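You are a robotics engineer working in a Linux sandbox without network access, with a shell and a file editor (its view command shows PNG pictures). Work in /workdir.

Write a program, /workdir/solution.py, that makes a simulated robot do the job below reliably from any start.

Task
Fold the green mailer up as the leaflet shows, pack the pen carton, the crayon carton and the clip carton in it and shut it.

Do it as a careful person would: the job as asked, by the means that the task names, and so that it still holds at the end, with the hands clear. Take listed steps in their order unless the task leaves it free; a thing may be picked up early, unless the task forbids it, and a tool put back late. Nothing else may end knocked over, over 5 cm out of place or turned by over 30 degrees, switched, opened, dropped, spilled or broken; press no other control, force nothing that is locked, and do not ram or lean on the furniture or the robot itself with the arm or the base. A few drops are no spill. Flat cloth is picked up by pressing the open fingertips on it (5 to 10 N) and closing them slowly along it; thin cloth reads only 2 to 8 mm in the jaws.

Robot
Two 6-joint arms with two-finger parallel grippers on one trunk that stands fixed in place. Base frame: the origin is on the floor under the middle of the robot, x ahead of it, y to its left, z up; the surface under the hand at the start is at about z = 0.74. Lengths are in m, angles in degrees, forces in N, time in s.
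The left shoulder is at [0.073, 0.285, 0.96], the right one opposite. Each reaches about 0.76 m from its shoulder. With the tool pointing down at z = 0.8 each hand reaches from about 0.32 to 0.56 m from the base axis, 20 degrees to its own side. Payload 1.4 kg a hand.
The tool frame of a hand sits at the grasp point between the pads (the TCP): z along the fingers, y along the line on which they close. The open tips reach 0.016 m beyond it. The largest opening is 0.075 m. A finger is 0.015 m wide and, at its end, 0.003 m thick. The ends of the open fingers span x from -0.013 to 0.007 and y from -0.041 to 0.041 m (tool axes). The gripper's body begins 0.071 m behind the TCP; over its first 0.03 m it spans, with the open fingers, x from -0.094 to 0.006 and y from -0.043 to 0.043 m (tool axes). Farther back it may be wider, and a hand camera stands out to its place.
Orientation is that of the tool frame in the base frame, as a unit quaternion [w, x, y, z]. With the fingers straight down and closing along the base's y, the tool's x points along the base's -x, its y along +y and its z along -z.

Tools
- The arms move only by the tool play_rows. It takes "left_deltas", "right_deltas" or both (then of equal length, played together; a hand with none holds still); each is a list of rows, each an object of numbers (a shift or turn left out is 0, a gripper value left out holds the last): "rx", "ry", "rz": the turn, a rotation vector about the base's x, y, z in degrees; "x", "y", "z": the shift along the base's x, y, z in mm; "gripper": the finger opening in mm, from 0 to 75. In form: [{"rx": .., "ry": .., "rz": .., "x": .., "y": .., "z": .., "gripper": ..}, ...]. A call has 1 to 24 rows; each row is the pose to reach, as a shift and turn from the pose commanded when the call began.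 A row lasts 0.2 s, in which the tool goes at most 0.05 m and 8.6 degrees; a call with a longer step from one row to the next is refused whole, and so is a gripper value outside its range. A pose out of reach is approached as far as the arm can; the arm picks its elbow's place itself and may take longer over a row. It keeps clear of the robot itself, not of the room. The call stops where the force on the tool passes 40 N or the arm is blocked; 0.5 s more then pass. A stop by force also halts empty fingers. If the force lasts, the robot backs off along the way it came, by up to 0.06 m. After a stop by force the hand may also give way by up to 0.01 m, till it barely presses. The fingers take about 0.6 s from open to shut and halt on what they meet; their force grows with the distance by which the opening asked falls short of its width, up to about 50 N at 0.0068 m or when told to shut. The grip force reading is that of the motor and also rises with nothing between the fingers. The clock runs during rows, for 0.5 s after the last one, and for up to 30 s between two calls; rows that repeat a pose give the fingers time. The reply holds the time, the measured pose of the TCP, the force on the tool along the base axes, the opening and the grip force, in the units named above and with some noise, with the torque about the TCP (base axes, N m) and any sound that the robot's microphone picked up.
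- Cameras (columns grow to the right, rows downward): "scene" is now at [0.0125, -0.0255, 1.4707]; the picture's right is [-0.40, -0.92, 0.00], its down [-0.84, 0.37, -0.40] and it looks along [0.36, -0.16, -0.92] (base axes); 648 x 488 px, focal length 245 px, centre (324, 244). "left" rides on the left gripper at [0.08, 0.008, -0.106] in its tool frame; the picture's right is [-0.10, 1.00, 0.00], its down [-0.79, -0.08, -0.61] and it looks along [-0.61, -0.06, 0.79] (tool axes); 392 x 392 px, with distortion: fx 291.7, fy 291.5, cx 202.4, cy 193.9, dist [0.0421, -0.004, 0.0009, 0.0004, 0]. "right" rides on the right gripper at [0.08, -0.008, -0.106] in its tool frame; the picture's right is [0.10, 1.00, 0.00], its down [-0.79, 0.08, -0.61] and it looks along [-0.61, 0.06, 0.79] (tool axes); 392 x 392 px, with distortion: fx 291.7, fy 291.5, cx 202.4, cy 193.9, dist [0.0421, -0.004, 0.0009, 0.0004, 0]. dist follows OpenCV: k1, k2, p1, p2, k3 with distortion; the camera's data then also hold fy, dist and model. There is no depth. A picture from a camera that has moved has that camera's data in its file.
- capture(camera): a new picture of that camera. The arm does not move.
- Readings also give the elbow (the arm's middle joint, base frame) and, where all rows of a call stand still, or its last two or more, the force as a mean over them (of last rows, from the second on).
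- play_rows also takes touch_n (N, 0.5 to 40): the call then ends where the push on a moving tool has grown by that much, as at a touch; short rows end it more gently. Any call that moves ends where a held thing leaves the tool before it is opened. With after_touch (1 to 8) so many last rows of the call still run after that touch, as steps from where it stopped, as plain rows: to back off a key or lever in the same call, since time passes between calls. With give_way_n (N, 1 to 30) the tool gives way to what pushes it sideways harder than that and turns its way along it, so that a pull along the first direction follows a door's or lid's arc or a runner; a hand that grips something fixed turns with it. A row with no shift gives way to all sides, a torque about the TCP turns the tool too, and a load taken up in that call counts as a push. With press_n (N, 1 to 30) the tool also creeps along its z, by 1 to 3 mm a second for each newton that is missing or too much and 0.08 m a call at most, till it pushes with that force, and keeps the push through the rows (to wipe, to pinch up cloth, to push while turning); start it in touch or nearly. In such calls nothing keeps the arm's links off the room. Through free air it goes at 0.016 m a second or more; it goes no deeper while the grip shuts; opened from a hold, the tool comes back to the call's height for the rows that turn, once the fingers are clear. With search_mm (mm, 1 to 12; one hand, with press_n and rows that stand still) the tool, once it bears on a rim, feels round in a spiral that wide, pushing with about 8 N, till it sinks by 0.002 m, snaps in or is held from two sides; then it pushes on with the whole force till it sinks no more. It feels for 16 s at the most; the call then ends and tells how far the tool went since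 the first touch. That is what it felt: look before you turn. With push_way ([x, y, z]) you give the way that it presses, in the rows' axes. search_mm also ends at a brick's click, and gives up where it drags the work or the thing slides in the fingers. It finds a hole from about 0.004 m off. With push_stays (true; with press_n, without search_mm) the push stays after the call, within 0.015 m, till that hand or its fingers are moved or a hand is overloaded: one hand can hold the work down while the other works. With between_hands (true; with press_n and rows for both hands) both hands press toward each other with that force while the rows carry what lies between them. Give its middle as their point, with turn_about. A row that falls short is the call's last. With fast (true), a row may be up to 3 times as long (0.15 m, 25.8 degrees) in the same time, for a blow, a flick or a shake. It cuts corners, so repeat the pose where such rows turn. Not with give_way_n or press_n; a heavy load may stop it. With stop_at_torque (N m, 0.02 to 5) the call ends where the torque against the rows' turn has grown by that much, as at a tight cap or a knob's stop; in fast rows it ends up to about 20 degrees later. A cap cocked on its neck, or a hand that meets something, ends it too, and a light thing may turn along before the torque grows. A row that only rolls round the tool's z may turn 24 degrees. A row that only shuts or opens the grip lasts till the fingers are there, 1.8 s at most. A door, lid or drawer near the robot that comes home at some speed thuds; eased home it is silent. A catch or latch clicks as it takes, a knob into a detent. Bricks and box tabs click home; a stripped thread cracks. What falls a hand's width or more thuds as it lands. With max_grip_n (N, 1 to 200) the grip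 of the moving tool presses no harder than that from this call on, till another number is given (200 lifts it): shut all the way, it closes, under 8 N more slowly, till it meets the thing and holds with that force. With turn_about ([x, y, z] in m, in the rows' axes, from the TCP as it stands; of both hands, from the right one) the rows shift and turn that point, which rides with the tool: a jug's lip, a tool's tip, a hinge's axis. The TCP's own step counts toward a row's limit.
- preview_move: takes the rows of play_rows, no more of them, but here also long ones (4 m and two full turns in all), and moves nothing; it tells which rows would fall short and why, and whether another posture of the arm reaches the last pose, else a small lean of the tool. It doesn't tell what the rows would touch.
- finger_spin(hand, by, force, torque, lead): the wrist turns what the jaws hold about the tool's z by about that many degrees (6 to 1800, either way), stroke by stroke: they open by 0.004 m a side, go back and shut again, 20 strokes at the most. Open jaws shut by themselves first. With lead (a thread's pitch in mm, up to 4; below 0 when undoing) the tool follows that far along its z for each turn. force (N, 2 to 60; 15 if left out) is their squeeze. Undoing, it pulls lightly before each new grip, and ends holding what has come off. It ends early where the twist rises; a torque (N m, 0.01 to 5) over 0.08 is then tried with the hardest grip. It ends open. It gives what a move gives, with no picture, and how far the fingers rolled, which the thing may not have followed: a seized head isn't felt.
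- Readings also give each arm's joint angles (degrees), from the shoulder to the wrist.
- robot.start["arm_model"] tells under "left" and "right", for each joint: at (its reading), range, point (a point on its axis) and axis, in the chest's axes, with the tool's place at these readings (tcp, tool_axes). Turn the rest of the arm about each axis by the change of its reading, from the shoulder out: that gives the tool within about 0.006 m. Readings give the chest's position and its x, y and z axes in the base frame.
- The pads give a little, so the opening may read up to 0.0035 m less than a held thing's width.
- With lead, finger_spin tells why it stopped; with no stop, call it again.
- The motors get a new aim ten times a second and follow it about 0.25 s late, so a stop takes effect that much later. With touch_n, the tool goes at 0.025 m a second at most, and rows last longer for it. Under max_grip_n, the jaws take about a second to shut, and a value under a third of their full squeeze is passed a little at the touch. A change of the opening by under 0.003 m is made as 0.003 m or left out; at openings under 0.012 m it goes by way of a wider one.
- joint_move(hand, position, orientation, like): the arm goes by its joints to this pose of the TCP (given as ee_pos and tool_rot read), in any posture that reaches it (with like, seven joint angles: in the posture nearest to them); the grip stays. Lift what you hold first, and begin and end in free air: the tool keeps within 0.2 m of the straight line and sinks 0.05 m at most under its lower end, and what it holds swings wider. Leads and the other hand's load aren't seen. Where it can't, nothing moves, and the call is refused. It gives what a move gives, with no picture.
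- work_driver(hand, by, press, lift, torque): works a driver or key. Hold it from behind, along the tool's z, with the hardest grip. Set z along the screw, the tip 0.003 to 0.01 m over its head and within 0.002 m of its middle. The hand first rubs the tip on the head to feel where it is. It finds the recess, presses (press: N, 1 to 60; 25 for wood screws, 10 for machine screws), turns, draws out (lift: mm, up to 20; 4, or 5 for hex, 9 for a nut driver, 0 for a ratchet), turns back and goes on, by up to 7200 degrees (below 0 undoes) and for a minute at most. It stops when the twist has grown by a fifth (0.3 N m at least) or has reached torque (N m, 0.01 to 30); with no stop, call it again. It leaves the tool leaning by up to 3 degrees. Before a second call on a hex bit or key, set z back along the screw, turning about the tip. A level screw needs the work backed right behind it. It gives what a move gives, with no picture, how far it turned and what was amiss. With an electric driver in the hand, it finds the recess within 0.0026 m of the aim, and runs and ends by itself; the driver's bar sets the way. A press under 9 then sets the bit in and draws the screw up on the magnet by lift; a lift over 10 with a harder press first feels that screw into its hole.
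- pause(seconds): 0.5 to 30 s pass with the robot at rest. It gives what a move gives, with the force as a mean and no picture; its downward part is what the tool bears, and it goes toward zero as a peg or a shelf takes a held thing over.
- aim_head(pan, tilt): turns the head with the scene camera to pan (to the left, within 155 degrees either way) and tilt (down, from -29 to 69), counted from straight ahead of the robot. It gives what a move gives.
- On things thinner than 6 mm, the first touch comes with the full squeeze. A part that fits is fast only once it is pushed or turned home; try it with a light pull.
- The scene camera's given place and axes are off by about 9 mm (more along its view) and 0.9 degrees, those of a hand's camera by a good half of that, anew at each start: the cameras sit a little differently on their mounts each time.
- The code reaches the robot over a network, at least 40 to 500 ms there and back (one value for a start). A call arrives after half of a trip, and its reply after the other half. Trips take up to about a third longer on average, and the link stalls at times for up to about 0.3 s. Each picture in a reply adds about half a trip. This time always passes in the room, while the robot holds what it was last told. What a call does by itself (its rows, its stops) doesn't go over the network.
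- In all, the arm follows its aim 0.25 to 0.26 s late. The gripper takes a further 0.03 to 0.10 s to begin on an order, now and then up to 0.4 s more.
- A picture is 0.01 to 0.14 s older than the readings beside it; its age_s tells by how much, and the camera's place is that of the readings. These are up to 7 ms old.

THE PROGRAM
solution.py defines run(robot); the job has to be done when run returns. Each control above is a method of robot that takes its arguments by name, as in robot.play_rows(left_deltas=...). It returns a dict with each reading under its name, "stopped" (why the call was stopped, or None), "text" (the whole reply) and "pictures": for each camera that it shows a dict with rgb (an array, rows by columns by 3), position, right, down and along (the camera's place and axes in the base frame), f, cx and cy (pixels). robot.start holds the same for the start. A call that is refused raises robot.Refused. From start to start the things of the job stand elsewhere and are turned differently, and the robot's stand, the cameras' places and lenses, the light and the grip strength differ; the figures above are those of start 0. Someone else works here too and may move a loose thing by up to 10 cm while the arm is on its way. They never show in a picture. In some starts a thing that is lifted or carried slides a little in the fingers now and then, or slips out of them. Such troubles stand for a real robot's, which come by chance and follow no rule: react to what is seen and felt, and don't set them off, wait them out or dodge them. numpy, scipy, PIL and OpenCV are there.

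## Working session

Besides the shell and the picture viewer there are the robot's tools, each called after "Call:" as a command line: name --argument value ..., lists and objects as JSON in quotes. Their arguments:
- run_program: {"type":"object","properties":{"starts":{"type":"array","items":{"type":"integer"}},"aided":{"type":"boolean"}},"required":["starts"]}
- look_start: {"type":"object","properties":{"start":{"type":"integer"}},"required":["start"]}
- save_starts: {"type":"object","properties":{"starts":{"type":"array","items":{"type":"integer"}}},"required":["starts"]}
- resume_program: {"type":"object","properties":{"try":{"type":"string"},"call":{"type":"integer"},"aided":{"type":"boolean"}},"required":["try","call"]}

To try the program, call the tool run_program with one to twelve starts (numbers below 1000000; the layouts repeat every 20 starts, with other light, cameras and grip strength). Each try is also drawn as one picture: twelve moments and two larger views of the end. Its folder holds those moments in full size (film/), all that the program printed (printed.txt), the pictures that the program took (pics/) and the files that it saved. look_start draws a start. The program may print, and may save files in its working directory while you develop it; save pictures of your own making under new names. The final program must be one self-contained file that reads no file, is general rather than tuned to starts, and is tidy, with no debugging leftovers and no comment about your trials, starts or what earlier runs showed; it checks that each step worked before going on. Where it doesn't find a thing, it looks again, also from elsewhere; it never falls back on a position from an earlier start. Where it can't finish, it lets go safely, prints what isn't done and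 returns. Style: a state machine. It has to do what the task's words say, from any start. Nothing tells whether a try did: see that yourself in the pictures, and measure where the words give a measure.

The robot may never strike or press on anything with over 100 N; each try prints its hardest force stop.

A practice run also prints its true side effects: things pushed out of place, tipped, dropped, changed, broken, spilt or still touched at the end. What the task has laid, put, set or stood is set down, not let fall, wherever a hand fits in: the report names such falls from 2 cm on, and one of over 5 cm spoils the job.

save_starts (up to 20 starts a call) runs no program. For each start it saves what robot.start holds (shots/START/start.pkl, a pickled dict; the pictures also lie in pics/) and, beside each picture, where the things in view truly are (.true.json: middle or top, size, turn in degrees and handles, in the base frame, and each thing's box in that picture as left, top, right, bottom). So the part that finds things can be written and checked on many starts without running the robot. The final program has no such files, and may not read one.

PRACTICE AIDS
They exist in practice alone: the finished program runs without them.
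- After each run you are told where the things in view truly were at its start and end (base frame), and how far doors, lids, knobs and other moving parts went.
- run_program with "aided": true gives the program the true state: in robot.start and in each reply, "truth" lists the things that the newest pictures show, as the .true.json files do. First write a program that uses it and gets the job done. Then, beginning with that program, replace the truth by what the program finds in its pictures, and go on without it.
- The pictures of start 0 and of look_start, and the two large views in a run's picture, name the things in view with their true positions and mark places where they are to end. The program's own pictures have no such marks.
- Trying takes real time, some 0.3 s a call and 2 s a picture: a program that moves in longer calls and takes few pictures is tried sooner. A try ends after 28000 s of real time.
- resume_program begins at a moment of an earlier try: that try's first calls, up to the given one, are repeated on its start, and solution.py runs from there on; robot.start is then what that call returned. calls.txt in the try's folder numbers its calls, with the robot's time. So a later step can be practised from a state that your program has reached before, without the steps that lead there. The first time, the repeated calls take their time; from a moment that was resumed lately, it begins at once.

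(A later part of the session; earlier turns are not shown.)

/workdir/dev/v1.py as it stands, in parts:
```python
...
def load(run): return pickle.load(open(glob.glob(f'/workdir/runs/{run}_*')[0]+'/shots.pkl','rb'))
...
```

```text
truly, at the start (base frame, m): green mailer middle [0.273, 0.012, 0.741], turned -108.0 degrees; pen carton middle [0.46, 0.256, 0.748], turned -74.0 degrees; green mailer inside top [0.277, 0.01, 0.743], turned -108.0 degrees; crayon carton middle [0.335, 0.34, 0.748], turned -90.0 degrees; clip carton middle [0.322, -0.337, 0.749], turned -96.0 degrees; green mailer left inner wall middle [0.341, 0.22, 0.741], turned to 0.0 degrees (shut 90.0, open 0.0); green mailer left wall top middle [0.329, 0.183, 0.741], turned to 0.0 degrees (shut 90.0, open 0.0); green mailer left outer wall middle [0.317, 0.145, 0.741], turned to -0.0 degrees (shut 90.0, open 0.0); green mailer left back ear middle [0.399, 0.102, 0.741], turned to 0.0 degrees (shut 90.0, open 0.0); green mailer right outer wall middle [0.23, -0.122, 0.741], turned to -0.0 degrees (shut 90.0, open 0.0); green mailer left front ear middle [0.225, 0.159, 0.741], turned to -0.0 degrees (shut 90.0, open 0.0); green mailer right wall top middle [0.218, -0.16, 0.741], turned to 0.0 degrees (shut 90.0, open 0.0); green mailer right back ear middle [0.322, -0.136, 0.741], turned to 0.0 degrees (shut 90.0, open 0.0); green mailer right inner wall middle [0.206, -0.197, 0.741], turned to 0.0 degrees (shut 90.0, open 0.0); green mailer back wall middle [0.362, -0.017, 0.741], turned to -0.0 degrees (shut 90.0, open 0.0); green mailer front wall middle [0.185, 0.04, 0.741], turned to 0.0 degrees (shut 90.0, open 0.0)
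truly, at the end (base frame, m): green mailer middle [0.374, -0.036, 0.741], turned -78.0 degrees; green mailer left wall top middle [0.353, 0.062, 0.815], turned to 87.1 degrees (shut 90.0, open 0.0); green mailer right wall top middle [0.394, -0.134, 0.815], turned to 87.7 degrees (shut 90.0, open 0.0); green mailer left outer wall middle [0.353, 0.065, 0.778], turned to 89.6 degrees (shut 90.0, open 0.0); green mailer right outer wall middle [0.395, -0.138, 0.778], turned to 89.6 degrees (shut 90.0, open 0.0); green mailer left lid wing middle [0.357, 0.055, 0.785], turned to 89.2 degrees (shut 90.0, open 0.0); green mailer left inner wall middle [0.354, 0.058, 0.779], turned to 92.3 degrees (shut 90.0, open 0.0); green mailer right inner wall middle [0.393, -0.131, 0.779], turned to 91.7 degrees (shut 90.0, open 0.0); green mailer right lid wing middle [0.394, -0.126, 0.785], turned to 90.2 degrees (shut 90.0, open 0.0); green mailer lid middle [0.374, -0.036, 0.812], turned to 91.4 degrees (shut 90.0, open 0.0); green mailer front wall middle [0.318, -0.048, 0.778], turned to 89.3 degrees (shut 90.0, open 0.0); sealed card mailer middle [0.537, -0.406, 0.744], turned -95.0 degrees; green mailer back wall middle [0.428, -0.025, 0.778], turned to 91.0 degrees (shut 90.0, open 0.0); yellow t-shirt middle [0.428, 0.629, 0.772], its own corners (two of the hem, then the upper outer ends) [[0.349, 0.625, 0.741], [0.421, 0.633, 0.741], [0.477, 0.531, 0.741], [0.373, 0.706, 0.741]], the middle of its top edge [0.512, 0.607, 0.745], 21% lying open
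truly, parts that move: green mailer left inner wall turns from 90 (shut) to 0 (open) degrees: 0 at the start, 0 to 108.9 on the way, 92.3 at the end; green mailer left wall top turns from 90 (shut) to 0 (open) degrees: 0 at the start, -0.1 to 98.3 on the way, 87.1 at the end; green mailer left outer wall turns from 90 (shut) to 0 (open) degrees: -0 at the start, -1.2 to 90.5 on the way, 89.6 at the end; green mailer left back ear turns from 90 (shut) to 0 (open) degrees: 0 at the start, -3.5 to 172 on the way, 89.5 at the end; green mailer right outer wall turns from 90 (shut) to 0 (open) degrees: -0 at the start, -0 to 90.6 on the way, 89.6 at the end; green mailer left front ear turns from 90 (shut) to 0 (open) degrees: -0 at the start, -65.7 to 172 on the way, 89.5 at the end; green mailer right wall top turns from 90 (shut) to 0 (open) degrees: 0 at the start, 0 to 98.9 on the way, 87.7 at the end; green mailer right back ear turns from 90 (shut) to 0 (open) degrees: 0 at the start, -2 to 172 on the way, 89.6 at the end
The mailer is folded, packed and shut.

start 5018: the program ran to its end; ended at 1082 s after 538 calls; force stops 0; side effects: none; picture: runs/121_start5018/film.png
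truly, at the start (base frame, m): green mailer middle [0.39, -0.095, 0.741], turned -96.0 degrees; pen carton middle [0.6, 0.179, 0.748], turned -52.0 degrees; green mailer inside top [0.394, -0.095, 0.743], turned -96.0 degrees; crayon carton middle [0.48, 0.226, 0.748], turned -89.0 degrees; clip carton middle [0.448, -0.433, 0.749], turned -82.0 degrees; green mailer right front ear middle [0.287, -0.211, 0.741], turned to -0.0 degrees (shut 90.0, open 0.0); green mailer right outer wall middle [0.377, -0.234, 0.741], turned to -0.0 degrees (shut 90.0, open 0.0); green mailer right wall top middle [0.373, -0.274, 0.741], turned to 0.0 degrees (shut 90.0, open 0.0); green mailer right inner wall middle [0.369, -0.313, 0.741], turned to 0.0 degrees (shut 90.0, open 0.0); green mailer right back ear middle [0.469, -0.228, 0.741], turned to 0.0 degrees (shut 90.0, open 0.0); green mailer front wall middle [0.298, -0.086, 0.741], turned to -0.0 degrees (shut 90.0, open 0.0); green mailer back wall middle [0.483, -0.104, 0.741], turned to -0.0 degrees (shut 90.0, open 0.0); green mailer right lid wing middle [0.562, -0.231, 0.741], turned to 0.0 degrees (shut 90.0, open 0.0); yellow t-shirt middle [0.578, 0.529, 0.772], its own corners (two of the hem, then the upper outer ends) [[0.499, 0.525, 0.741], [0.571, 0.533, 0.741], [0.627, 0.431, 0.741], [0.523, 0.606, 0.741]], the middle of its top edge [0.662, 0.507, 0.745], 21% lying open; green mailer left front ear middle [0.311, 0.038, 0.741], turned to -0.0 degrees (shut 90.0, open 0.0); green mailer lid middle [0.574, -0.113, 0.741], turned to -0.0 degrees (shut 90.0, open 0.0)
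truly, at the end (base frame, m): green mailer middle [0.419, -0.016, 0.741], turned -64.0 degrees; green mailer left wall top middle [0.375, 0.074, 0.815], turned to 87.6 degrees (shut 90.0, open 0.0); green mailer left outer wall middle [0.374, 0.077, 0.778], turned to 89.6 degrees (shut 90.0, open 0.0); green mailer right wall top middle [0.462, -0.106, 0.815], turned to 88.4 degrees (shut 90.0, open 0.0); green mailer right front ear middle [0.433, -0.12, 0.777], turned to 89.6 degrees (shut 90.0, open 0.0); green mailer left inner wall middle [0.377, 0.071, 0.779], turned to 91.8 degrees (shut 90.0, open 0.0); green mailer left lid wing middle [0.382, 0.065, 0.785], turned to 97.6 degrees (shut 90.0, open 0.0); green mailer right outer wall middle [0.463, -0.109, 0.778], turned to 89.6 degrees (shut 90.0, open 0.0); green mailer right inner wall middle [0.46, -0.103, 0.779], turned to 91.0 degrees (shut 90.0, open 0.0); green mailer front wall middle [0.367, -0.041, 0.778], turned to 89.3 degrees (shut 90.0, open 0.0); green mailer lid middle [0.419, -0.016, 0.812], turned to 91.4 degrees (shut 90.0, open 0.0); green mailer back wall middle [0.469, 0.008, 0.778], turned to 91.0 degrees (shut 90.0, open 0.0); sealed card mailer middle [0.634, -0.501, 0.744], turned -99.0 degrees; yellow t-shirt middle [0.578, 0.529, 0.772], its own corners (two of the hem, then the upper outer ends) [[0.499, 0.525, 0.741], [0.571, 0.533, 0.741], [0.627, 0.431, 0.741], [0.523, 0.606, 0.741]], the middle of its top edge [0.662, 0.507, 0.745], 21% lying open
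truly, parts that move: green mailer right front ear turns from 90 (shut) to 0 (open) degrees: -0 at the start, -54.9 to 172 on the way, 89.6 at the end; green mailer right outer wall turns from 90 (shut) to 0 (open) degrees: -0 at the start, -0.7 to 90.6 on the way, 89.6 at the end; green mailer right wall top turns from 90 (shut) to 0 (open) degrees: 0 at the start, 0 to 98.2 on the way, 88.4 at the end; green mailer right inner wall turns from 90 (shut) to 0 (open) degrees: 0 at the start, 0 to 110 on the way, 91 at the end; green mailer right back ear turns from 90 (shut) to 0 (open) degrees: 0 at the start, -1.4 to 172 on the way, 89.6 at the end; green mailer front wall turns from 90 (shut) to 0 (open) degrees: -0 at the start, -0 to 154 on the way, 89.3 at the end; green mailer back wall turns from 90 (shut) to 0 (open) degrees: -0 at the start, -0.1 to 135.3 on the way, 91 at the end; green mailer right lid wing turns from 90 (shut) to 0 (open) degrees: 0 at the start, 0 to 164.3 on the way, 92.4 at the end
Trouble in "first flaps": the tuck flap stands at only 20 degrees
The mailer is folded, packed and shut.
```

```bash
cd /workdir; cp solution.py dev/solution_v12_final.py; ls runs/121_start5000/film; ls runs/121_start5000/pics | tail -5; cat > dev/ends.py <<'EOF'
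import glob,sys,cv2,numpy as np,json,re
ims=[]
for d in sorted(glob.glob(f'/workdir/runs/{sys.argv[1]}_*')):
    sc=sorted(glob.glob(d+'/pics/*_scene.png'),key=lambda f:int(f.split('/')[-1].split('_')[0]))
    hs=sorted(glob.glob(d+'/pics/*_right.png')+glob.glob(d+'/pics/*_left.png'),key=lambda f:int(f.split('/')[-1].split('_')[0]))
    best=None
    for f in hs:
        j=json.load(open(f[:-4]+'.json'));im=cv2.imread(f);h=cv2.cvtColor(im,cv2.COLOR_BGR2HSV)
        blue=((h[...,0]>105)&(h[...,0]<130)&(h[...,1]>130)).sum();org=((h[...,0]>5)&(h[...,0]<20)&(h[...,1]>160)).sum();red=(((h[...,0]<4)|(h[...,0]>172))&(h[...,1]>140)).sum()
        s=min(blue,org,red)
        if best is None or s>best[0]: best=(s,im)
    e=cv2.imread(sc[-1]);e=cv2.resize(e[110:370,130:520],(384,256))
    t=np.hstack([cv2.resize(best[1],(256,256)),e]);cv2.putText(t,d[-4:],(4,18),0,0.6,(0,255,255),2);ims.append(t)
if len(ims)%2: ims.append(ims[0]*0)
cv2.imwrite('/workdir/v/a.png',np.vstack([np.hstack(ims[i:i+2]) for i in range(0,len(ims),2)]))
EOF
python3 dev/ends.py 121
```

```text
00_0s.png
01_347s.png
02_495s.png
03_626s.png
04_695s.png
05_808s.png
06_849s.png
07_883s.png
08_902s.png
09_944s.png
10_953s.png
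11_965s.png
578_scene.png
579_left.json
579_left.png
580_right.json
580_right.png
```

View /workdir/v/a.png

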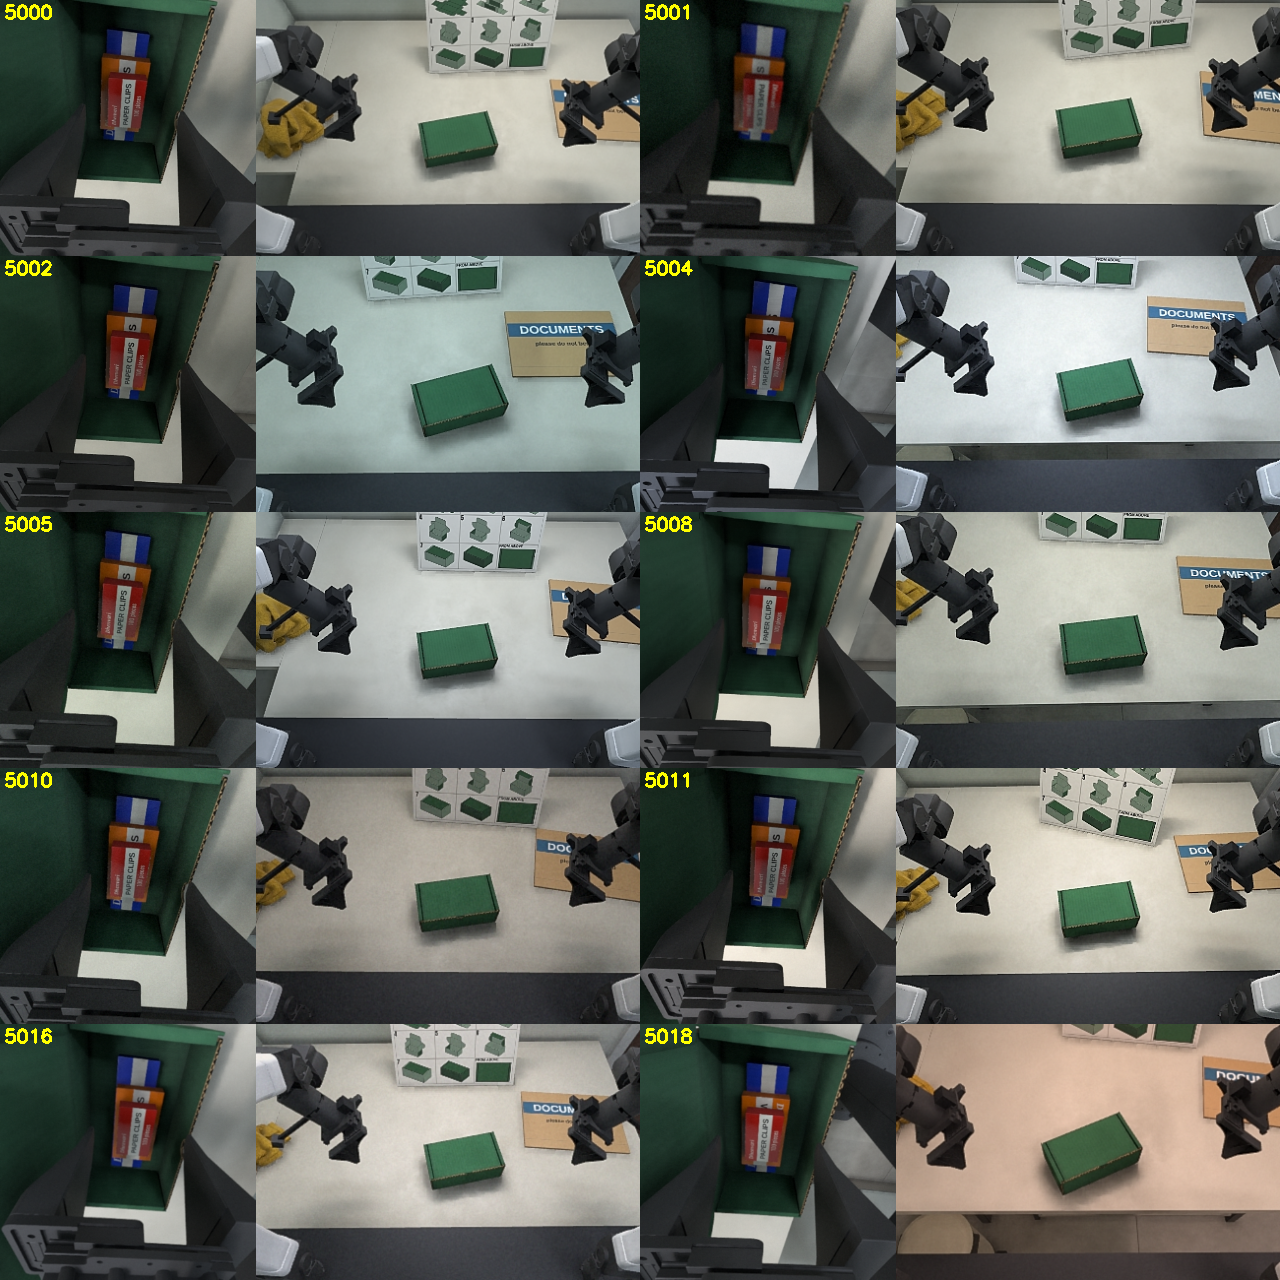

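Call:
run_program --starts '[5003,5006,5007,5009,5012,5013,5014,5015,5017,5019]'

```text
start 5003: the program ran to its end; ended at 748 s after 477 calls; force stops 0; side effects: none; picture: runs/122_start5003/film.png
truly, at the start (base frame, m): green mailer middle [0.359, 0.006, 0.741], turned -87.0 degrees; pen carton middle [0.6, 0.289, 0.748], turned -71.0 degrees; green mailer inside top [0.363, 0.006, 0.743], turned -87.0 degrees; crayon carton middle [0.398, 0.34, 0.748], turned -80.0 degrees; clip carton middle [0.422, -0.344, 0.749], turned -72.0 degrees; green mailer left outer wall middle [0.351, 0.146, 0.741], turned to -0.0 degrees (shut 90.0, open 0.0); green mailer left wall top middle [0.349, 0.185, 0.741], turned to 0.0 degrees (shut 90.0, open 0.0); green mailer right front ear middle [0.275, -0.124, 0.741], turned to -0.0 degrees (shut 90.0, open 0.0); green mailer right outer wall middle [0.367, -0.134, 0.741], turned to -0.0 degrees (shut 90.0, open 0.0); green mailer left inner wall middle [0.347, 0.224, 0.741], turned to 0.0 degrees (shut 90.0, open 0.0); green mailer right wall top middle [0.369, -0.174, 0.741], turned to 0.0 degrees (shut 90.0, open 0.0); green mailer left back ear middle [0.444, 0.136, 0.741], turned to 0.0 degrees (shut 90.0, open 0.0); green mailer left front ear middle [0.261, 0.126, 0.741], turned to -0.0 degrees (shut 90.0, open 0.0); green mailer right inner wall middle [0.371, -0.213, 0.741], turned to 0.0 degrees (shut 90.0, open 0.0); green mailer front wall middle [0.266, 0.001, 0.741], turned to -0.0 degrees (shut 90.0, open 0.0); green mailer right back ear middle [0.458, -0.114, 0.741], turned to 0.0 degrees (shut 90.0, open 0.0)
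truly, at the end (base frame, m): green mailer middle [0.358, -0.038, 0.741], turned -78.0 degrees; green mailer left wall top middle [0.336, 0.06, 0.815], turned to 86.5 degrees (shut 90.0, open 0.0); green mailer right wall top middle [0.379, -0.135, 0.815], turned to 88.0 degrees (shut 90.0, open 0.0); green mailer left outer wall middle [0.336, 0.064, 0.778], turned to 89.6 degrees (shut 90.0, open 0.0); green mailer left lid wing middle [0.34, 0.053, 0.785], turned to 89.2 degrees (shut 90.0, open 0.0); green mailer left inner wall middle [0.337, 0.057, 0.779], turned to 93.0 degrees (shut 90.0, open 0.0); green mailer right outer wall middle [0.38, -0.139, 0.778], turned to 89.6 degrees (shut 90.0, open 0.0); green mailer right lid wing middle [0.379, -0.127, 0.785], turned to 89.8 degrees (shut 90.0, open 0.0); green mailer right inner wall middle [0.378, -0.132, 0.779], turned to 91.4 degrees (shut 90.0, open 0.0); green mailer lid middle [0.358, -0.038, 0.812], turned to 91.4 degrees (shut 90.0, open 0.0); green mailer front wall middle [0.302, -0.05, 0.778], turned to 89.3 degrees (shut 90.0, open 0.0); green mailer back wall middle [0.412, -0.026, 0.778], turned to 91.0 degrees (shut 90.0, open 0.0); sealed card mailer middle [0.612, -0.355, 0.744], turned -96.0 degrees
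truly, parts that move: green mailer left outer wall turns from 90 (shut) to 0 (open) degrees: -0 at the start, -0 to 90.5 on the way, 89.6 at the end; green mailer left wall top turns from 90 (shut) to 0 (open) degrees: 0 at the start, -0.1 to 98.5 on the way, 86.5 at the end; green mailer right front ear turns from 90 (shut) to 0 (open) degrees: -0 at the start, -61.4 to 172 on the way, 89.5 at the end; green mailer right outer wall turns from 90 (shut) to 0 (open) degrees: -0 at the start, -0.5 to 90.6 on the way, 89.6 at the end; green mailer left inner wall turns from 90 (shut) to 0 (open) degrees: 0 at the start, -0.1 to 111 on the way, 93 at the end; green mailer right wall top turns from 90 (shut) to 0 (open) degrees: 0 at the start, 0 to 99 on the way, 88 at the end; green mailer left back ear turns from 90 (shut) to 0 (open) degrees: 0 at the start, -2.9 to 172 on the way, 89.5 at the end; green mailer left front ear turns from 90 (shut) to 0 (open) degrees: -0 at the start, -61.4 to 172 on the way, 89.5 at the end
The mailer is folded, packed and shut.

start 5006: the program ran to its end; ended at 797 s after 521 calls; force stops 0; side effects: none; picture: runs/122_start5006/film.png
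truly, at the start (base frame, m): green mailer middle [0.314, -0.077, 0.741], turned -109.0 degrees; pen carton middle [0.561, 0.159, 0.748], turned -116.0 degrees; green mailer inside top [0.318, -0.079, 0.743], turned -109.0 degrees; crayon carton middle [0.385, 0.24, 0.748], turned -90.0 degrees; clip carton middle [0.375, -0.431, 0.749], turned -88.0 degrees; green mailer left wall top middle [0.373, 0.092, 0.741], turned to 0.0 degrees (shut 90.0, open 0.0); green mailer left front ear middle [0.269, 0.071, 0.741], turned to -0.0 degrees (shut 90.0, open 0.0); green mailer left inner wall middle [0.386, 0.129, 0.741], turned to 0.0 degrees (shut 90.0, open 0.0); green mailer left outer wall middle [0.36, 0.055, 0.741], turned to -0.0 degrees (shut 90.0, open 0.0); green mailer right back ear middle [0.359, -0.226, 0.741], turned to 0.0 degrees (shut 90.0, open 0.0); green mailer right outer wall middle [0.268, -0.21, 0.741], turned to -0.0 degrees (shut 90.0, open 0.0); green mailer right lid wing middle [0.448, -0.251, 0.741], turned to 0.0 degrees (shut 90.0, open 0.0); green mailer left back ear middle [0.442, 0.01, 0.741], turned to 0.0 degrees (shut 90.0, open 0.0); green mailer right wall top middle [0.255, -0.247, 0.741], turned to 0.0 degrees (shut 90.0, open 0.0); green mailer back wall middle [0.402, -0.108, 0.741], turned to -0.0 degrees (shut 90.0, open 0.0); green mailer right inner wall middle [0.242, -0.284, 0.741], turned to 0.0 degrees (shut 90.0, open 0.0)
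truly, at the end (base frame, m): green mailer middle [0.385, -0.031, 0.741], turned -81.0 degrees; green mailer left wall top middle [0.37, 0.068, 0.815], turned to 85.8 degrees (shut 90.0, open 0.0); green mailer right wall top middle [0.401, -0.13, 0.815], turned to 88.4 degrees (shut 90.0, open 0.0); green mailer left outer wall middle [0.369, 0.071, 0.778], turned to 89.6 degrees (shut 90.0, open 0.0); green mailer right outer wall middle [0.402, -0.133, 0.778], turned to 89.6 degrees (shut 90.0, open 0.0); green mailer left inner wall middle [0.37, 0.064, 0.779], turned to 93.7 degrees (shut 90.0, open 0.0); green mailer right lid wing middle [0.402, -0.122, 0.785], turned to 89.2 degrees (shut 90.0, open 0.0); green mailer right inner wall middle [0.4, -0.126, 0.779], turned to 91.1 degrees (shut 90.0, open 0.0); green mailer lid middle [0.386, -0.031, 0.812], turned to 91.4 degrees (shut 90.0, open 0.0); green mailer front wall middle [0.329, -0.04, 0.778], turned to 89.3 degrees (shut 90.0, open 0.0); green mailer back wall middle [0.441, -0.022, 0.778], turned to 91.0 degrees (shut 90.0, open 0.0); sealed card mailer middle [0.574, -0.485, 0.744], turned -102.0 degrees; yellow t-shirt middle [0.478, 0.529, 0.772], its own corners (two of the hem, then the upper outer ends) [[0.399, 0.525, 0.741], [0.471, 0.533, 0.741], [0.527, 0.431, 0.741], [0.423, 0.606, 0.741]], the middle of its top edge [0.562, 0.507, 0.745], 21% lying open
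truly, parts that move: green mailer left wall top turns from 90 (shut) to 0 (open) degrees: 0 at the start, -0.1 to 98.7 on the way, 85.8 at the end; green mailer left front ear turns from 90 (shut) to 0 (open) degrees: -0 at the start, -48 to 172 on the way, 89.5 at the end; green mailer left inner wall turns from 90 (shut) to 0 (open) degrees: 0 at the start, -0.1 to 109.6 on the way, 93.7 at the end; green mailer left outer wall turns from 90 (shut) to 0 (open) degrees: -0 at the start, -0.2 to 90.5 on the way, 89.6 at the end; green mailer right back ear turns from 90 (shut) to 0 (open) degrees: 0 at the start, -1.2 to 172 on the way, 89.5 at the end; green mailer right outer wall turns from 90 (shut) to 0 (open) degrees: -0 at the start, -0.5 to 90.7 on the way, 89.6 at the end; green mailer right lid wing turns from 90 (shut) to 0 (open) degrees: 0 at the start, 0 to 163.1 on the way, 89.2 at the end; green mailer left back ear turns from 90 (shut) to 0 (open) degrees: 0 at the start, -3.2 to 172 on the way, 89.6 at the end
Trouble in "pack": what was held has left the fingers
The mailer is folded, packed and shut.

start 5007: the program ran to its end; ended at 876 s after 490 calls; force stops 0; side effects: none; picture: runs/122_start5007/film.png
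truly, at the start (base frame, m): green mailer middle [0.343, -0.058, 0.741], turned -88.0 degrees; pen carton middle [0.587, 0.24, 0.748], turned -112.0 degrees; green mailer inside top [0.347, -0.058, 0.743], turned -88.0 degrees; crayon carton middle [0.41, 0.269, 0.748], turned -100.0 degrees; clip carton middle [0.397, -0.392, 0.749], turned -79.0 degrees; green mailer right outer wall middle [0.347, -0.198, 0.741], turned to -0.0 degrees (shut 90.0, open 0.0); green mailer left wall top middle [0.337, 0.122, 0.741], turned to 0.0 degrees (shut 90.0, open 0.0); green mailer left outer wall middle [0.338, 0.082, 0.741], turned to -0.0 degrees (shut 90.0, open 0.0); green mailer left inner wall middle [0.335, 0.161, 0.741], turned to 0.0 degrees (shut 90.0, open 0.0); green mailer right wall top middle [0.349, -0.238, 0.741], turned to 0.0 degrees (shut 90.0, open 0.0); green mailer left front ear middle [0.247, 0.064, 0.741], turned to -0.0 degrees (shut 90.0, open 0.0); green mailer right inner wall middle [0.35, -0.277, 0.741], turned to 0.0 degrees (shut 90.0, open 0.0); green mailer right front ear middle [0.255, -0.186, 0.741], turned to -0.0 degrees (shut 90.0, open 0.0); green mailer right back ear middle [0.438, -0.18, 0.741], turned to 0.0 degrees (shut 90.0, open 0.0); green mailer left back ear middle [0.43, 0.07, 0.741], turned to 0.0 degrees (shut 90.0, open 0.0); green mailer front wall middle [0.25, -0.061, 0.741], turned to -0.0 degrees (shut 90.0, open 0.0)
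truly, at the end (base frame, m): green mailer middle [0.369, -0.03, 0.741], turned -83.0 degrees; green mailer left wall top middle [0.356, 0.07, 0.815], turned to 86.6 degrees (shut 90.0, open 0.0); green mailer right wall top middle [0.382, -0.129, 0.815], turned to 88.3 degrees (shut 90.0, open 0.0); green mailer left outer wall middle [0.356, 0.073, 0.778], turned to 89.6 degrees (shut 90.0, open 0.0); green mailer right outer wall middle [0.382, -0.132, 0.778], turned to 89.6 degrees (shut 90.0, open 0.0); green mailer left inner wall middle [0.357, 0.066, 0.779], turned to 92.9 degrees (shut 90.0, open 0.0); green mailer right lid wing middle [0.383, -0.121, 0.785], turned to 90.0 degrees (shut 90.0, open 0.0); green mailer right inner wall middle [0.382, -0.125, 0.779], turned to 91.2 degrees (shut 90.0, open 0.0); green mailer lid middle [0.369, -0.03, 0.812], turned to 91.4 degrees (shut 90.0, open 0.0); green mailer front wall middle [0.313, -0.037, 0.778], turned to 89.3 degrees (shut 90.0, open 0.0); green mailer back wall middle [0.425, -0.023, 0.778], turned to 91.0 degrees (shut 90.0, open 0.0); sealed card mailer middle [0.643, -0.459, 0.744], turned -88.0 degrees; yellow t-shirt middle [0.528, 0.579, 0.772], its own corners (two of the hem, then the upper outer ends) [[0.449, 0.575, 0.741], [0.521, 0.583, 0.741], [0.577, 0.481, 0.741], [0.473, 0.656, 0.741]], the middle of its top edge [0.612, 0.557, 0.745], 21% lying open
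truly, parts that move: green mailer right outer wall turns from 90 (shut) to 0 (open) degrees: -0 at the start, -0 to 90.6 on the way, 89.6 at the end; green mailer left wall top turns from 90 (shut) to 0 (open) degrees: 0 at the start, -0.1 to 98.4 on the way, 86.6 at the end; green mailer left outer wall turns from 90 (shut) to 0 (open) degrees: -0 at the start, -0 to 90.5 on the way, 89.6 at the end; green mailer left inner wall turns from 90 (shut) to 0 (open) degrees: 0 at the start, -0.1 to 110.5 on the way, 92.9 at the end; green mailer right wall top turns from 90 (shut) to 0 (open) degrees: 0 at the start, 0 to 99 on the way, 88.3 at the end; green mailer left front ear turns from 90 (shut) to 0 (open) degrees: -0 at the start, -56.9 to 172 on the way, 89.5 at the end; green mailer right inner wall turns from 90 (shut) to 0 (open) degrees: 0 at the start, 0 to 111 on the way, 91.2 at the end; green mailer right front ear turns from 90 (shut) to 0 (open) degrees: -0 at the start, -56.9 to 172 on the way, 89.5 at the end
The mailer is folded, packed and shut.

start 5009: the program ran to its end; ended at 937 s after 509 calls; force stops 0; side effects: none; picture: runs/122_start5009/film.png
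truly, at the start (base frame, m): green mailer middle [0.443, -0.155, 0.741], turned -96.0 degrees; pen carton middle [0.658, 0.149, 0.748], turned -81.0 degrees; green mailer inside top [0.447, -0.155, 0.743], turned -96.0 degrees; crayon carton middle [0.446, 0.18, 0.748], turned -109.0 degrees; clip carton middle [0.455, -0.49, 0.749], turned -90.0 degrees; green mailer right front ear middle [0.34, -0.27, 0.741], turned to -0.0 degrees (shut 90.0, open 0.0); green mailer front wall middle [0.351, -0.146, 0.741], turned to 0.0 degrees (shut 90.0, open 0.0); green mailer right outer wall middle [0.43, -0.294, 0.741], turned to -0.0 degrees (shut 90.0, open 0.0); green mailer right wall top middle [0.426, -0.334, 0.741], turned to 0.0 degrees (shut 90.0, open 0.0); green mailer right inner wall middle [0.422, -0.373, 0.741], turned to 0.0 degrees (shut 90.0, open 0.0); green mailer right back ear middle [0.522, -0.288, 0.741], turned to 0.0 degrees (shut 90.0, open 0.0); green mailer back wall middle [0.536, -0.164, 0.741], turned to -0.0 degrees (shut 90.0, open 0.0); green mailer left front ear middle [0.364, -0.021, 0.741], turned to -0.0 degrees (shut 90.0, open 0.0); green mailer left outer wall middle [0.457, -0.015, 0.741], turned to -0.0 degrees (shut 90.0, open 0.0); green mailer left back ear middle [0.547, -0.039, 0.741], turned to 0.0 degrees (shut 90.0, open 0.0); green mailer right lid wing middle [0.615, -0.291, 0.741], turned to 0.0 degrees (shut 90.0, open 0.0)
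truly, at the end (base frame, m): green mailer middle [0.366, -0.036, 0.741], turned -85.0 degrees; green mailer left wall top middle [0.357, 0.064, 0.815], turned to 87.9 degrees (shut 90.0, open 0.0); green mailer right wall top middle [0.376, -0.135, 0.815], turned to 87.7 degrees (shut 90.0, open 0.0); green mailer left outer wall middle [0.357, 0.067, 0.778], turned to 89.6 degrees (shut 90.0, open 0.0); green mailer right outer wall middle [0.376, -0.139, 0.778], turned to 89.6 degrees (shut 90.0, open 0.0); green mailer left inner wall middle [0.357, 0.06, 0.779], turned to 91.5 degrees (shut 90.0, open 0.0); green mailer left lid wing middle [0.36, 0.056, 0.785], turned to 90.9 degrees (shut 90.0, open 0.0); green mailer right inner wall middle [0.375, -0.132, 0.779], turned to 91.8 degrees (shut 90.0, open 0.0); green mailer right lid wing middle [0.377, -0.127, 0.785], turned to 90.8 degrees (shut 90.0, open 0.0); green mailer lid middle [0.367, -0.036, 0.812], turned to 91.4 degrees (shut 90.0, open 0.0); green mailer front wall middle [0.31, -0.041, 0.778], turned to 89.3 degrees (shut 90.0, open 0.0); green mailer back wall middle [0.422, -0.03, 0.778], turned to 91.0 degrees (shut 90.0, open 0.0); yellow t-shirt middle [0.578, 0.479, 0.772], its own corners (two of the hem, then the upper outer ends) [[0.499, 0.475, 0.741], [0.571, 0.483, 0.741], [0.627, 0.381, 0.741], [0.523, 0.556, 0.741]], the middle of its top edge [0.662, 0.457, 0.745], 21% lying open; sealed card mailer middle [0.642, -0.52, 0.744], turned -93.0 degrees
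truly, parts that move: green mailer right front ear turns from 90 (shut) to 0 (open) degrees: -0 at the start, -70.6 to 172 on the way, 89.6 at the end; green mailer front wall turns from 90 (shut) to 0 (open) degrees: 0 at the start, 0 to 159.1 on the way, 89.3 at the end; green mailer right outer wall turns from 90 (shut) to 0 (open) degrees: -0 at the start, -0 to 90.6 on the way, 89.6 at the end; green mailer right wall top turns from 90 (shut) to 0 (open) degrees: 0 at the start, 0 to 98.4 on the way, 87.7 at the end; green mailer right inner wall turns from 90 (shut) to 0 (open) degrees: 0 at the start, 0 to 109.5 on the way, 91.8 at the end; green mailer right back ear turns from 90 (shut) to 0 (open) degrees: 0 at the start, -0.4 to 172 on the way, 89.5 at the end; green mailer back wall turns from 90 (shut) to 0 (open) degrees: -0 at the start, -0.3 to 134.6 on the way, 91 at the end; green mailer left front ear turns from 90 (shut) to 0 (open) degrees: -0 at the start, -70.6 to 172 on the way, 89.5 at the end
The mailer is folded, packed and shut.

start 5012: the program ran to its end; ended at 777 s after 520 calls; force stops 0; side effects: none; picture: runs/122_start5012/film.png
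truly, at the start (base frame, m): green mailer middle [0.339, -0.076, 0.741], turned -98.0 degrees; pen carton middle [0.523, 0.197, 0.748], turned -97.0 degrees; green mailer inside top [0.343, -0.077, 0.743], turned -98.0 degrees; crayon carton middle [0.385, 0.24, 0.748], turned -90.0 degrees; clip carton middle [0.381, -0.432, 0.749], turned -85.0 degrees; green mailer left wall top middle [0.363, 0.102, 0.741], turned to 0.0 degrees (shut 90.0, open 0.0); green mailer right back ear middle [0.413, -0.213, 0.741], turned to 0.0 degrees (shut 90.0, open 0.0); green mailer right outer wall middle [0.32, -0.215, 0.741], turned to -0.0 degrees (shut 90.0, open 0.0); green mailer left inner wall middle [0.368, 0.141, 0.741], turned to 0.0 degrees (shut 90.0, open 0.0); green mailer left outer wall middle [0.357, 0.062, 0.741], turned to -0.0 degrees (shut 90.0, open 0.0); green mailer right wall top middle [0.315, -0.255, 0.741], turned to 0.0 degrees (shut 90.0, open 0.0); green mailer left front ear middle [0.265, 0.06, 0.741], turned to -0.0 degrees (shut 90.0, open 0.0); green mailer right inner wall middle [0.309, -0.293, 0.741], turned to 0.0 degrees (shut 90.0, open 0.0); green mailer back wall middle [0.431, -0.089, 0.741], turned to -0.0 degrees (shut 90.0, open 0.0); green mailer right lid wing middle [0.505, -0.219, 0.741], turned to 0.0 degrees (shut 90.0, open 0.0); green mailer right front ear middle [0.231, -0.188, 0.741], turned to -0.0 degrees (shut 90.0, open 0.0)
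truly, at the end (base frame, m): green mailer middle [0.383, -0.034, 0.741], turned -80.0 degrees; green mailer left wall top middle [0.367, 0.064, 0.815], turned to 86.5 degrees (shut 90.0, open 0.0); green mailer right wall top middle [0.4, -0.133, 0.815], turned to 88.5 degrees (shut 90.0, open 0.0); green mailer left outer wall middle [0.366, 0.068, 0.778], turned to 89.6 degrees (shut 90.0, open 0.0); green mailer left lid wing middle [0.37, 0.057, 0.785], turned to 89.2 degrees (shut 90.0, open 0.0); green mailer left inner wall middle [0.367, 0.061, 0.779], turned to 92.9 degrees (shut 90.0, open 0.0); green mailer right outer wall middle [0.4, -0.136, 0.778], turned to 89.6 degrees (shut 90.0, open 0.0); green mailer right lid wing middle [0.4, -0.125, 0.785], turned to 89.6 degrees (shut 90.0, open 0.0); green mailer right inner wall middle [0.399, -0.129, 0.779], turned to 91.0 degrees (shut 90.0, open 0.0); green mailer lid middle [0.383, -0.034, 0.812], turned to 91.4 degrees (shut 90.0, open 0.0); green mailer front wall middle [0.327, -0.044, 0.778], turned to 89.3 degrees (shut 90.0, open 0.0); green mailer back wall middle [0.438, -0.025, 0.778], turned to 91.0 degrees (shut 90.0, open 0.0); sealed card mailer middle [0.56, -0.471, 0.744], turned -98.0 degrees; yellow t-shirt middle [0.478, 0.529, 0.772], its own corners (two of the hem, then the upper outer ends) [[0.399, 0.525, 0.741], [0.471, 0.533, 0.741], [0.527, 0.431, 0.741], [0.423, 0.606, 0.741]], the middle of its top edge [0.562, 0.507, 0.745], 21% lying open
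truly, parts that move: green mailer left wall top turns from 90 (shut) to 0 (open) degrees: 0 at the start, 0 to 98.5 on the way, 86.5 at the end; green mailer right back ear turns from 90 (shut) to 0 (open) degrees: 0 at the start, -1.8 to 172 on the way, 89.5 at the end; green mailer right outer wall turns from 90 (shut) to 0 (open) degrees: -0 at the start, -0.1 to 90.7 on the way, 89.6 at the end; green mailer left inner wall turns from 90 (shut) to 0 (open) degrees: 0 at the start, 0 to 110.6 on the way, 92.9 at the end; green mailer left outer wall turns from 90 (shut) to 0 (open) degrees: -0 at the start, -0 to 90.4 on the way, 89.6 at the end; green mailer right wall top turns from 90 (shut) to 0 (open) degrees: 0 at the start, 0 to 98.3 on the way, 88.5 at the end; green mailer left front ear turns from 90 (shut) to 0 (open) degrees: -0 at the start, -50.9 to 172 on the way, 89.5 at the end; green mailer right inner wall turns from 90 (shut) to 0 (open) degrees: 0 at the start, 0 to 110.7 on the way, 91 at the end
Trouble in "pack": the carton is not between the fingers
The mailer is folded, packed and shut.

start 5013: the program ran to its end; ended at 799 s after 489 calls; force stops 0; side effects: none; picture: runs/122_start5013/film.png
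truly, at the start (base frame, m): green mailer middle [0.344, 0.01, 0.741], turned -90.0 degrees; pen carton middle [0.496, 0.235, 0.748], turned -101.0 degrees; green mailer inside top [0.348, 0.01, 0.743], turned -90.0 degrees; crayon carton middle [0.382, 0.333, 0.748], turned -97.0 degrees; clip carton middle [0.391, -0.336, 0.749], turned -61.0 degrees; green mailer left wall top middle [0.344, 0.189, 0.741], turned to 0.0 degrees (shut 90.0, open 0.0); green mailer left inner wall middle [0.344, 0.229, 0.741], turned to 0.0 degrees (shut 90.0, open 0.0); green mailer right outer wall middle [0.344, -0.13, 0.741], turned to -0.0 degrees (shut 90.0, open 0.0); green mailer left outer wall middle [0.344, 0.15, 0.741], turned to -0.0 degrees (shut 90.0, open 0.0); green mailer right front ear middle [0.253, -0.116, 0.741], turned to -0.0 degrees (shut 90.0, open 0.0); green mailer right wall top middle [0.345, -0.17, 0.741], turned to 0.0 degrees (shut 90.0, open 0.0); green mailer left front ear middle [0.253, 0.135, 0.741], turned to -0.0 degrees (shut 90.0, open 0.0); green mailer right back ear middle [0.436, -0.116, 0.741], turned to 0.0 degrees (shut 90.0, open 0.0); green mailer front wall middle [0.252, 0.01, 0.741], turned to 0.0 degrees (shut 90.0, open 0.0); green mailer left back ear middle [0.436, 0.135, 0.741], turned to 0.0 degrees (shut 90.0, open 0.0); green mailer right inner wall middle [0.345, -0.21, 0.741], turned to 0.0 degrees (shut 90.0, open 0.0)
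truly, at the end (base frame, m): green mailer middle [0.377, -0.032, 0.741], turned -79.0 degrees; green mailer left wall top middle [0.358, 0.066, 0.815], turned to 87.5 degrees (shut 90.0, open 0.0); green mailer right wall top middle [0.397, -0.13, 0.815], turned to 87.7 degrees (shut 90.0, open 0.0); green mailer left outer wall middle [0.357, 0.069, 0.778], turned to 89.6 degrees (shut 90.0, open 0.0); green mailer left lid wing middle [0.361, 0.058, 0.785], turned to 90.3 degrees (shut 90.0, open 0.0); green mailer left inner wall middle [0.358, 0.062, 0.779], turned to 91.9 degrees (shut 90.0, open 0.0); green mailer right outer wall middle [0.398, -0.134, 0.778], turned to 89.6 degrees (shut 90.0, open 0.0); green mailer right inner wall middle [0.396, -0.127, 0.779], turned to 91.7 degrees (shut 90.0, open 0.0); green mailer right lid wing middle [0.397, -0.122, 0.785], turned to 90.6 degrees (shut 90.0, open 0.0); green mailer lid middle [0.378, -0.032, 0.812], turned to 91.4 degrees (shut 90.0, open 0.0); green mailer front wall middle [0.322, -0.043, 0.778], turned to 89.3 degrees (shut 90.0, open 0.0); green mailer back wall middle [0.432, -0.021, 0.778], turned to 91.0 degrees (shut 90.0, open 0.0); sealed card mailer middle [0.575, -0.405, 0.744], turned -86.0 degrees; yellow t-shirt middle [0.478, 0.629, 0.772], its own corners (two of the hem, then the upper outer ends) [[0.399, 0.625, 0.741], [0.471, 0.633, 0.741], [0.527, 0.531, 0.741], [0.423, 0.706, 0.741]], the middle of its top edge [0.562, 0.607, 0.745], 21% lying open
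truly, parts that move: green mailer left wall top turns from 90 (shut) to 0 (open) degrees: 0 at the start, 0 to 98.9 on the way, 87.5 at the end; green mailer left inner wall turns from 90 (shut) to 0 (open) degrees: 0 at the start, 0 to 106.8 on the way, 91.9 at the end; green mailer right outer wall turns from 90 (shut) to 0 (open) degrees: -0 at the start, -0 to 90.7 on the way, 89.6 at the end; green mailer left outer wall turns from 90 (shut) to 0 (open) degrees: -0 at the start, -0 to 90.5 on the way, 89.6 at the end; green mailer right front ear turns from 90 (shut) to 0 (open) degrees: -0 at the start, -53.9 to 172 on the way, 89.6 at the end; green mailer right wall top turns from 90 (shut) to 0 (open) degrees: 0 at the start, 0 to 98.9 on the way, 87.7 at the end; green mailer left front ear turns from 90 (shut) to 0 (open) degrees: -0 at the start, -53.9 to 172 on the way, 89.5 at the end; green mailer right back ear turns from 90 (shut) to 0 (open) degrees: 0 at the start, -1.1 to 172 on the way, 89.5 at the end
The mailer is folded, packed and shut.

start 5014: the program ran to its end; ended at 777 s after 494 calls; force stops 0; side effects: none; picture: runs/122_start5014/film.png
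truly, at the start (base frame, m): green mailer middle [0.297, -0.086, 0.741], turned -106.0 degrees; pen carton middle [0.503, 0.195, 0.748], turned -121.0 degrees; green mailer inside top [0.3, -0.087, 0.743], turned -106.0 degrees; crayon carton middle [0.379, 0.233, 0.748], turned -99.0 degrees; clip carton middle [0.37, -0.437, 0.749], turned -91.0 degrees; green mailer right back ear middle [0.351, -0.231, 0.741], turned to 0.0 degrees (shut 90.0, open 0.0); green mailer left wall top middle [0.345, 0.087, 0.741], turned to 0.0 degrees (shut 90.0, open 0.0); green mailer left inner wall middle [0.356, 0.125, 0.741], turned to 0.0 degrees (shut 90.0, open 0.0); green mailer left outer wall middle [0.334, 0.049, 0.741], turned to -0.0 degrees (shut 90.0, open 0.0); green mailer right outer wall middle [0.259, -0.221, 0.741], turned to -0.0 degrees (shut 90.0, open 0.0); green mailer left front ear middle [0.242, 0.059, 0.741], turned to -0.0 degrees (shut 90.0, open 0.0); green mailer back wall middle [0.386, -0.111, 0.741], turned to -0.0 degrees (shut 90.0, open 0.0); green mailer right wall top middle [0.248, -0.259, 0.741], turned to 0.0 degrees (shut 90.0, open 0.0); green mailer right lid wing middle [0.442, -0.25, 0.741], turned to 0.0 degrees (shut 90.0, open 0.0); green mailer left back ear middle [0.419, 0.01, 0.741], turned to 0.0 degrees (shut 90.0, open 0.0); green mailer right inner wall middle [0.237, -0.297, 0.741], turned to 0.0 degrees (shut 90.0, open 0.0)
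truly, at the end (base frame, m): green mailer left wall top middle [0.348, 0.065, 0.815], turned to 86.5 degrees (shut 90.0, open 0.0); green mailer right wall top middle [0.376, -0.134, 0.815], turned to 89.5 degrees (shut 90.0, open 0.0); green mailer left outer wall middle [0.348, 0.068, 0.778], turned to 89.6 degrees (shut 90.0, open 0.0); green mailer right outer wall middle [0.376, -0.137, 0.778], turned to 89.6 degrees (shut 90.0, open 0.0); green mailer left inner wall middle [0.349, 0.061, 0.779], turned to 92.9 degrees (shut 90.0, open 0.0); green mailer right lid wing middle [0.377, -0.126, 0.785], turned to 89.5 degrees (shut 90.0, open 0.0); green mailer right inner wall middle [0.375, -0.13, 0.779], turned to 89.9 degrees (shut 90.0, open 0.0); green mailer lid middle [0.362, -0.034, 0.812], turned to 91.4 degrees (shut 90.0, open 0.0); green mailer front wall middle [0.306, -0.042, 0.778], turned to 89.3 degrees (shut 90.0, open 0.0); green mailer back wall middle [0.417, -0.027, 0.778], turned to 91.0 degrees (shut 90.0, open 0.0); sealed card mailer middle [0.571, -0.468, 0.744], turned -89.0 degrees; yellow t-shirt middle [0.478, 0.529, 0.772], its own corners (two of the hem, then the upper outer ends) [[0.399, 0.525, 0.741], [0.471, 0.533, 0.741], [0.527, 0.431, 0.741], [0.423, 0.606, 0.741]], the middle of its top edge [0.562, 0.507, 0.745], 21% lying open
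truly, parts that move: green mailer right back ear turns from 90 (shut) to 0 (open) degrees: 0 at the start, -1.6 to 172 on the way, 89.5 at the end; green mailer left wall top turns from 90 (shut) to 0 (open) degrees: 0 at the start, -0.1 to 98.7 on the way, 86.5 at the end; green mailer left inner wall turns from 90 (shut) to 0 (open) degrees: 0 at the start, -0.1 to 110.5 on the way, 92.9 at the end; green mailer left outer wall turns from 90 (shut) to 0 (open) degrees: -0 at the start, -0 to 90.5 on the way, 89.6 at the end; green mailer right outer wall turns from 90 (shut) to 0 (open) degrees: -0 at the start, -0 to 90.6 on the way, 89.6 at the end; green mailer left front ear turns from 90 (shut) to 0 (open) degrees: -0 at the start, -62 to 172 on the way, 89.5 at the end; green mailer back wall turns from 90 (shut) to 0 (open) degrees: -0 at the start, -0.2 to 135.4 on the way, 91 at the end; green mailer right wall top turns from 90 (shut) to 0 (open) degrees: 0 at the start, 0 to 98.9 on the way, 89.5 at the end
The mailer is folded, packed and shut.

start 5015: the program ran to its end; ended at 814 s after 533 calls; force stops 0; side effects: none; picture: runs/122_start5015/film.png
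truly, at the start (base frame, m): green mailer middle [0.338, -0.034, 0.741], turned -83.0 degrees; pen carton middle [0.5, 0.227, 0.748], turned -115.0 degrees; green mailer inside top [0.342, -0.034, 0.743], turned -83.0 degrees; crayon carton middle [0.373, 0.29, 0.748], turned -94.0 degrees; clip carton middle [0.347, -0.385, 0.749], turned -87.0 degrees; green mailer left wall top middle [0.315, 0.144, 0.741], turned to 0.0 degrees (shut 90.0, open 0.0); green mailer right outer wall middle [0.356, -0.173, 0.741], turned to -0.0 degrees (shut 90.0, open 0.0); green mailer left outer wall middle [0.32, 0.105, 0.741], turned to -0.0 degrees (shut 90.0, open 0.0); green mailer right wall top middle [0.361, -0.212, 0.741], turned to 0.0 degrees (shut 90.0, open 0.0); green mailer left inner wall middle [0.31, 0.183, 0.741], turned to 0.0 degrees (shut 90.0, open 0.0); green mailer right inner wall middle [0.366, -0.251, 0.741], turned to 0.0 degrees (shut 90.0, open 0.0); green mailer right front ear middle [0.263, -0.17, 0.741], turned to -0.0 degrees (shut 90.0, open 0.0); green mailer right back ear middle [0.445, -0.146, 0.741], turned to 0.0 degrees (shut 90.0, open 0.0); green mailer left front ear middle [0.231, 0.078, 0.741], turned to -0.0 degrees (shut 90.0, open 0.0); green mailer left back ear middle [0.412, 0.102, 0.741], turned to 0.0 degrees (shut 90.0, open 0.0); green mailer front wall middle [0.246, -0.046, 0.741], turned to 0.0 degrees (shut 90.0, open 0.0)
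truly, at the end (base frame, m): green mailer middle [0.373, -0.042, 0.741], turned -84.0 degrees; green mailer left wall top middle [0.362, 0.058, 0.815], turned to 87.1 degrees (shut 90.0, open 0.0); green mailer right wall top middle [0.383, -0.142, 0.815], turned to 88.5 degrees (shut 90.0, open 0.0); green mailer left outer wall middle [0.362, 0.061, 0.778], turned to 89.6 degrees (shut 90.0, open 0.0); green mailer right outer wall middle [0.383, -0.145, 0.778], turned to 89.6 degrees (shut 90.0, open 0.0); green mailer left lid wing middle [0.365, 0.05, 0.785], turned to 89.2 degrees (shut 90.0, open 0.0); green mailer left inner wall middle [0.363, 0.054, 0.779], turned to 92.3 degrees (shut 90.0, open 0.0); green mailer right lid wing middle [0.384, -0.134, 0.785], turned to 89.2 degrees (shut 90.0, open 0.0); green mailer right inner wall middle [0.382, -0.138, 0.779], turned to 90.9 degrees (shut 90.0, open 0.0); green mailer lid middle [0.373, -0.042, 0.812], turned to 91.4 degrees (shut 90.0, open 0.0); green mailer front wall middle [0.316, -0.048, 0.778], turned to 89.3 degrees (shut 90.0, open 0.0); green mailer back wall middle [0.428, -0.036, 0.778], turned to 91.0 degrees (shut 90.0, open 0.0); sealed card mailer middle [0.605, -0.467, 0.744], turned -91.0 degrees; yellow t-shirt middle [0.478, 0.579, 0.772], its own corners (two of the hem, then the upper outer ends) [[0.399, 0.575, 0.741], [0.471, 0.583, 0.741], [0.527, 0.481, 0.741], [0.423, 0.656, 0.741]], the middle of its top edge [0.562, 0.557, 0.745], 21% lying open
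truly, parts that move: green mailer left wall top turns from 90 (shut) to 0 (open) degrees: 0 at the start, -0.1 to 98.7 on the way, 87.1 at the end; green mailer right outer wall turns from 90 (shut) to 0 (open) degrees: -0 at the start, -0 to 90.7 on the way, 89.6 at the end; green mailer left outer wall turns from 90 (shut) to 0 (open) degrees: -0 at the start, -0 to 90.5 on the way, 89.6 at the end; green mailer right wall top turns from 90 (shut) to 0 (open) degrees: 0 at the start, 0 to 98.8 on the way, 88.5 at the end; green mailer left inner wall turns from 90 (shut) to 0 (open) degrees: 0 at the start, -0.1 to 110.4 on the way, 92.3 at the end; green mailer right inner wall turns from 90 (shut) to 0 (open) degrees: 0 at the start, 0 to 110.5 on the way, 90.9 at the end; green mailer right front ear turns from 90 (shut) to 0 (open) degrees: -0 at the start, -59.5 to 172 on the way, 89.6 at the end; green mailer right back ear turns from 90 (shut) to 0 (open) degrees: 0 at the start, -2.7 to 172 on the way, 89.6 at the end
Trouble in "pack": the carton is not between the fingers
The mailer is folded, packed and shut.

start 5017: the program ran to its end; ended at 760 s after 479 calls; force stops 0; side effects: none; picture: runs/122_start5017/film.png
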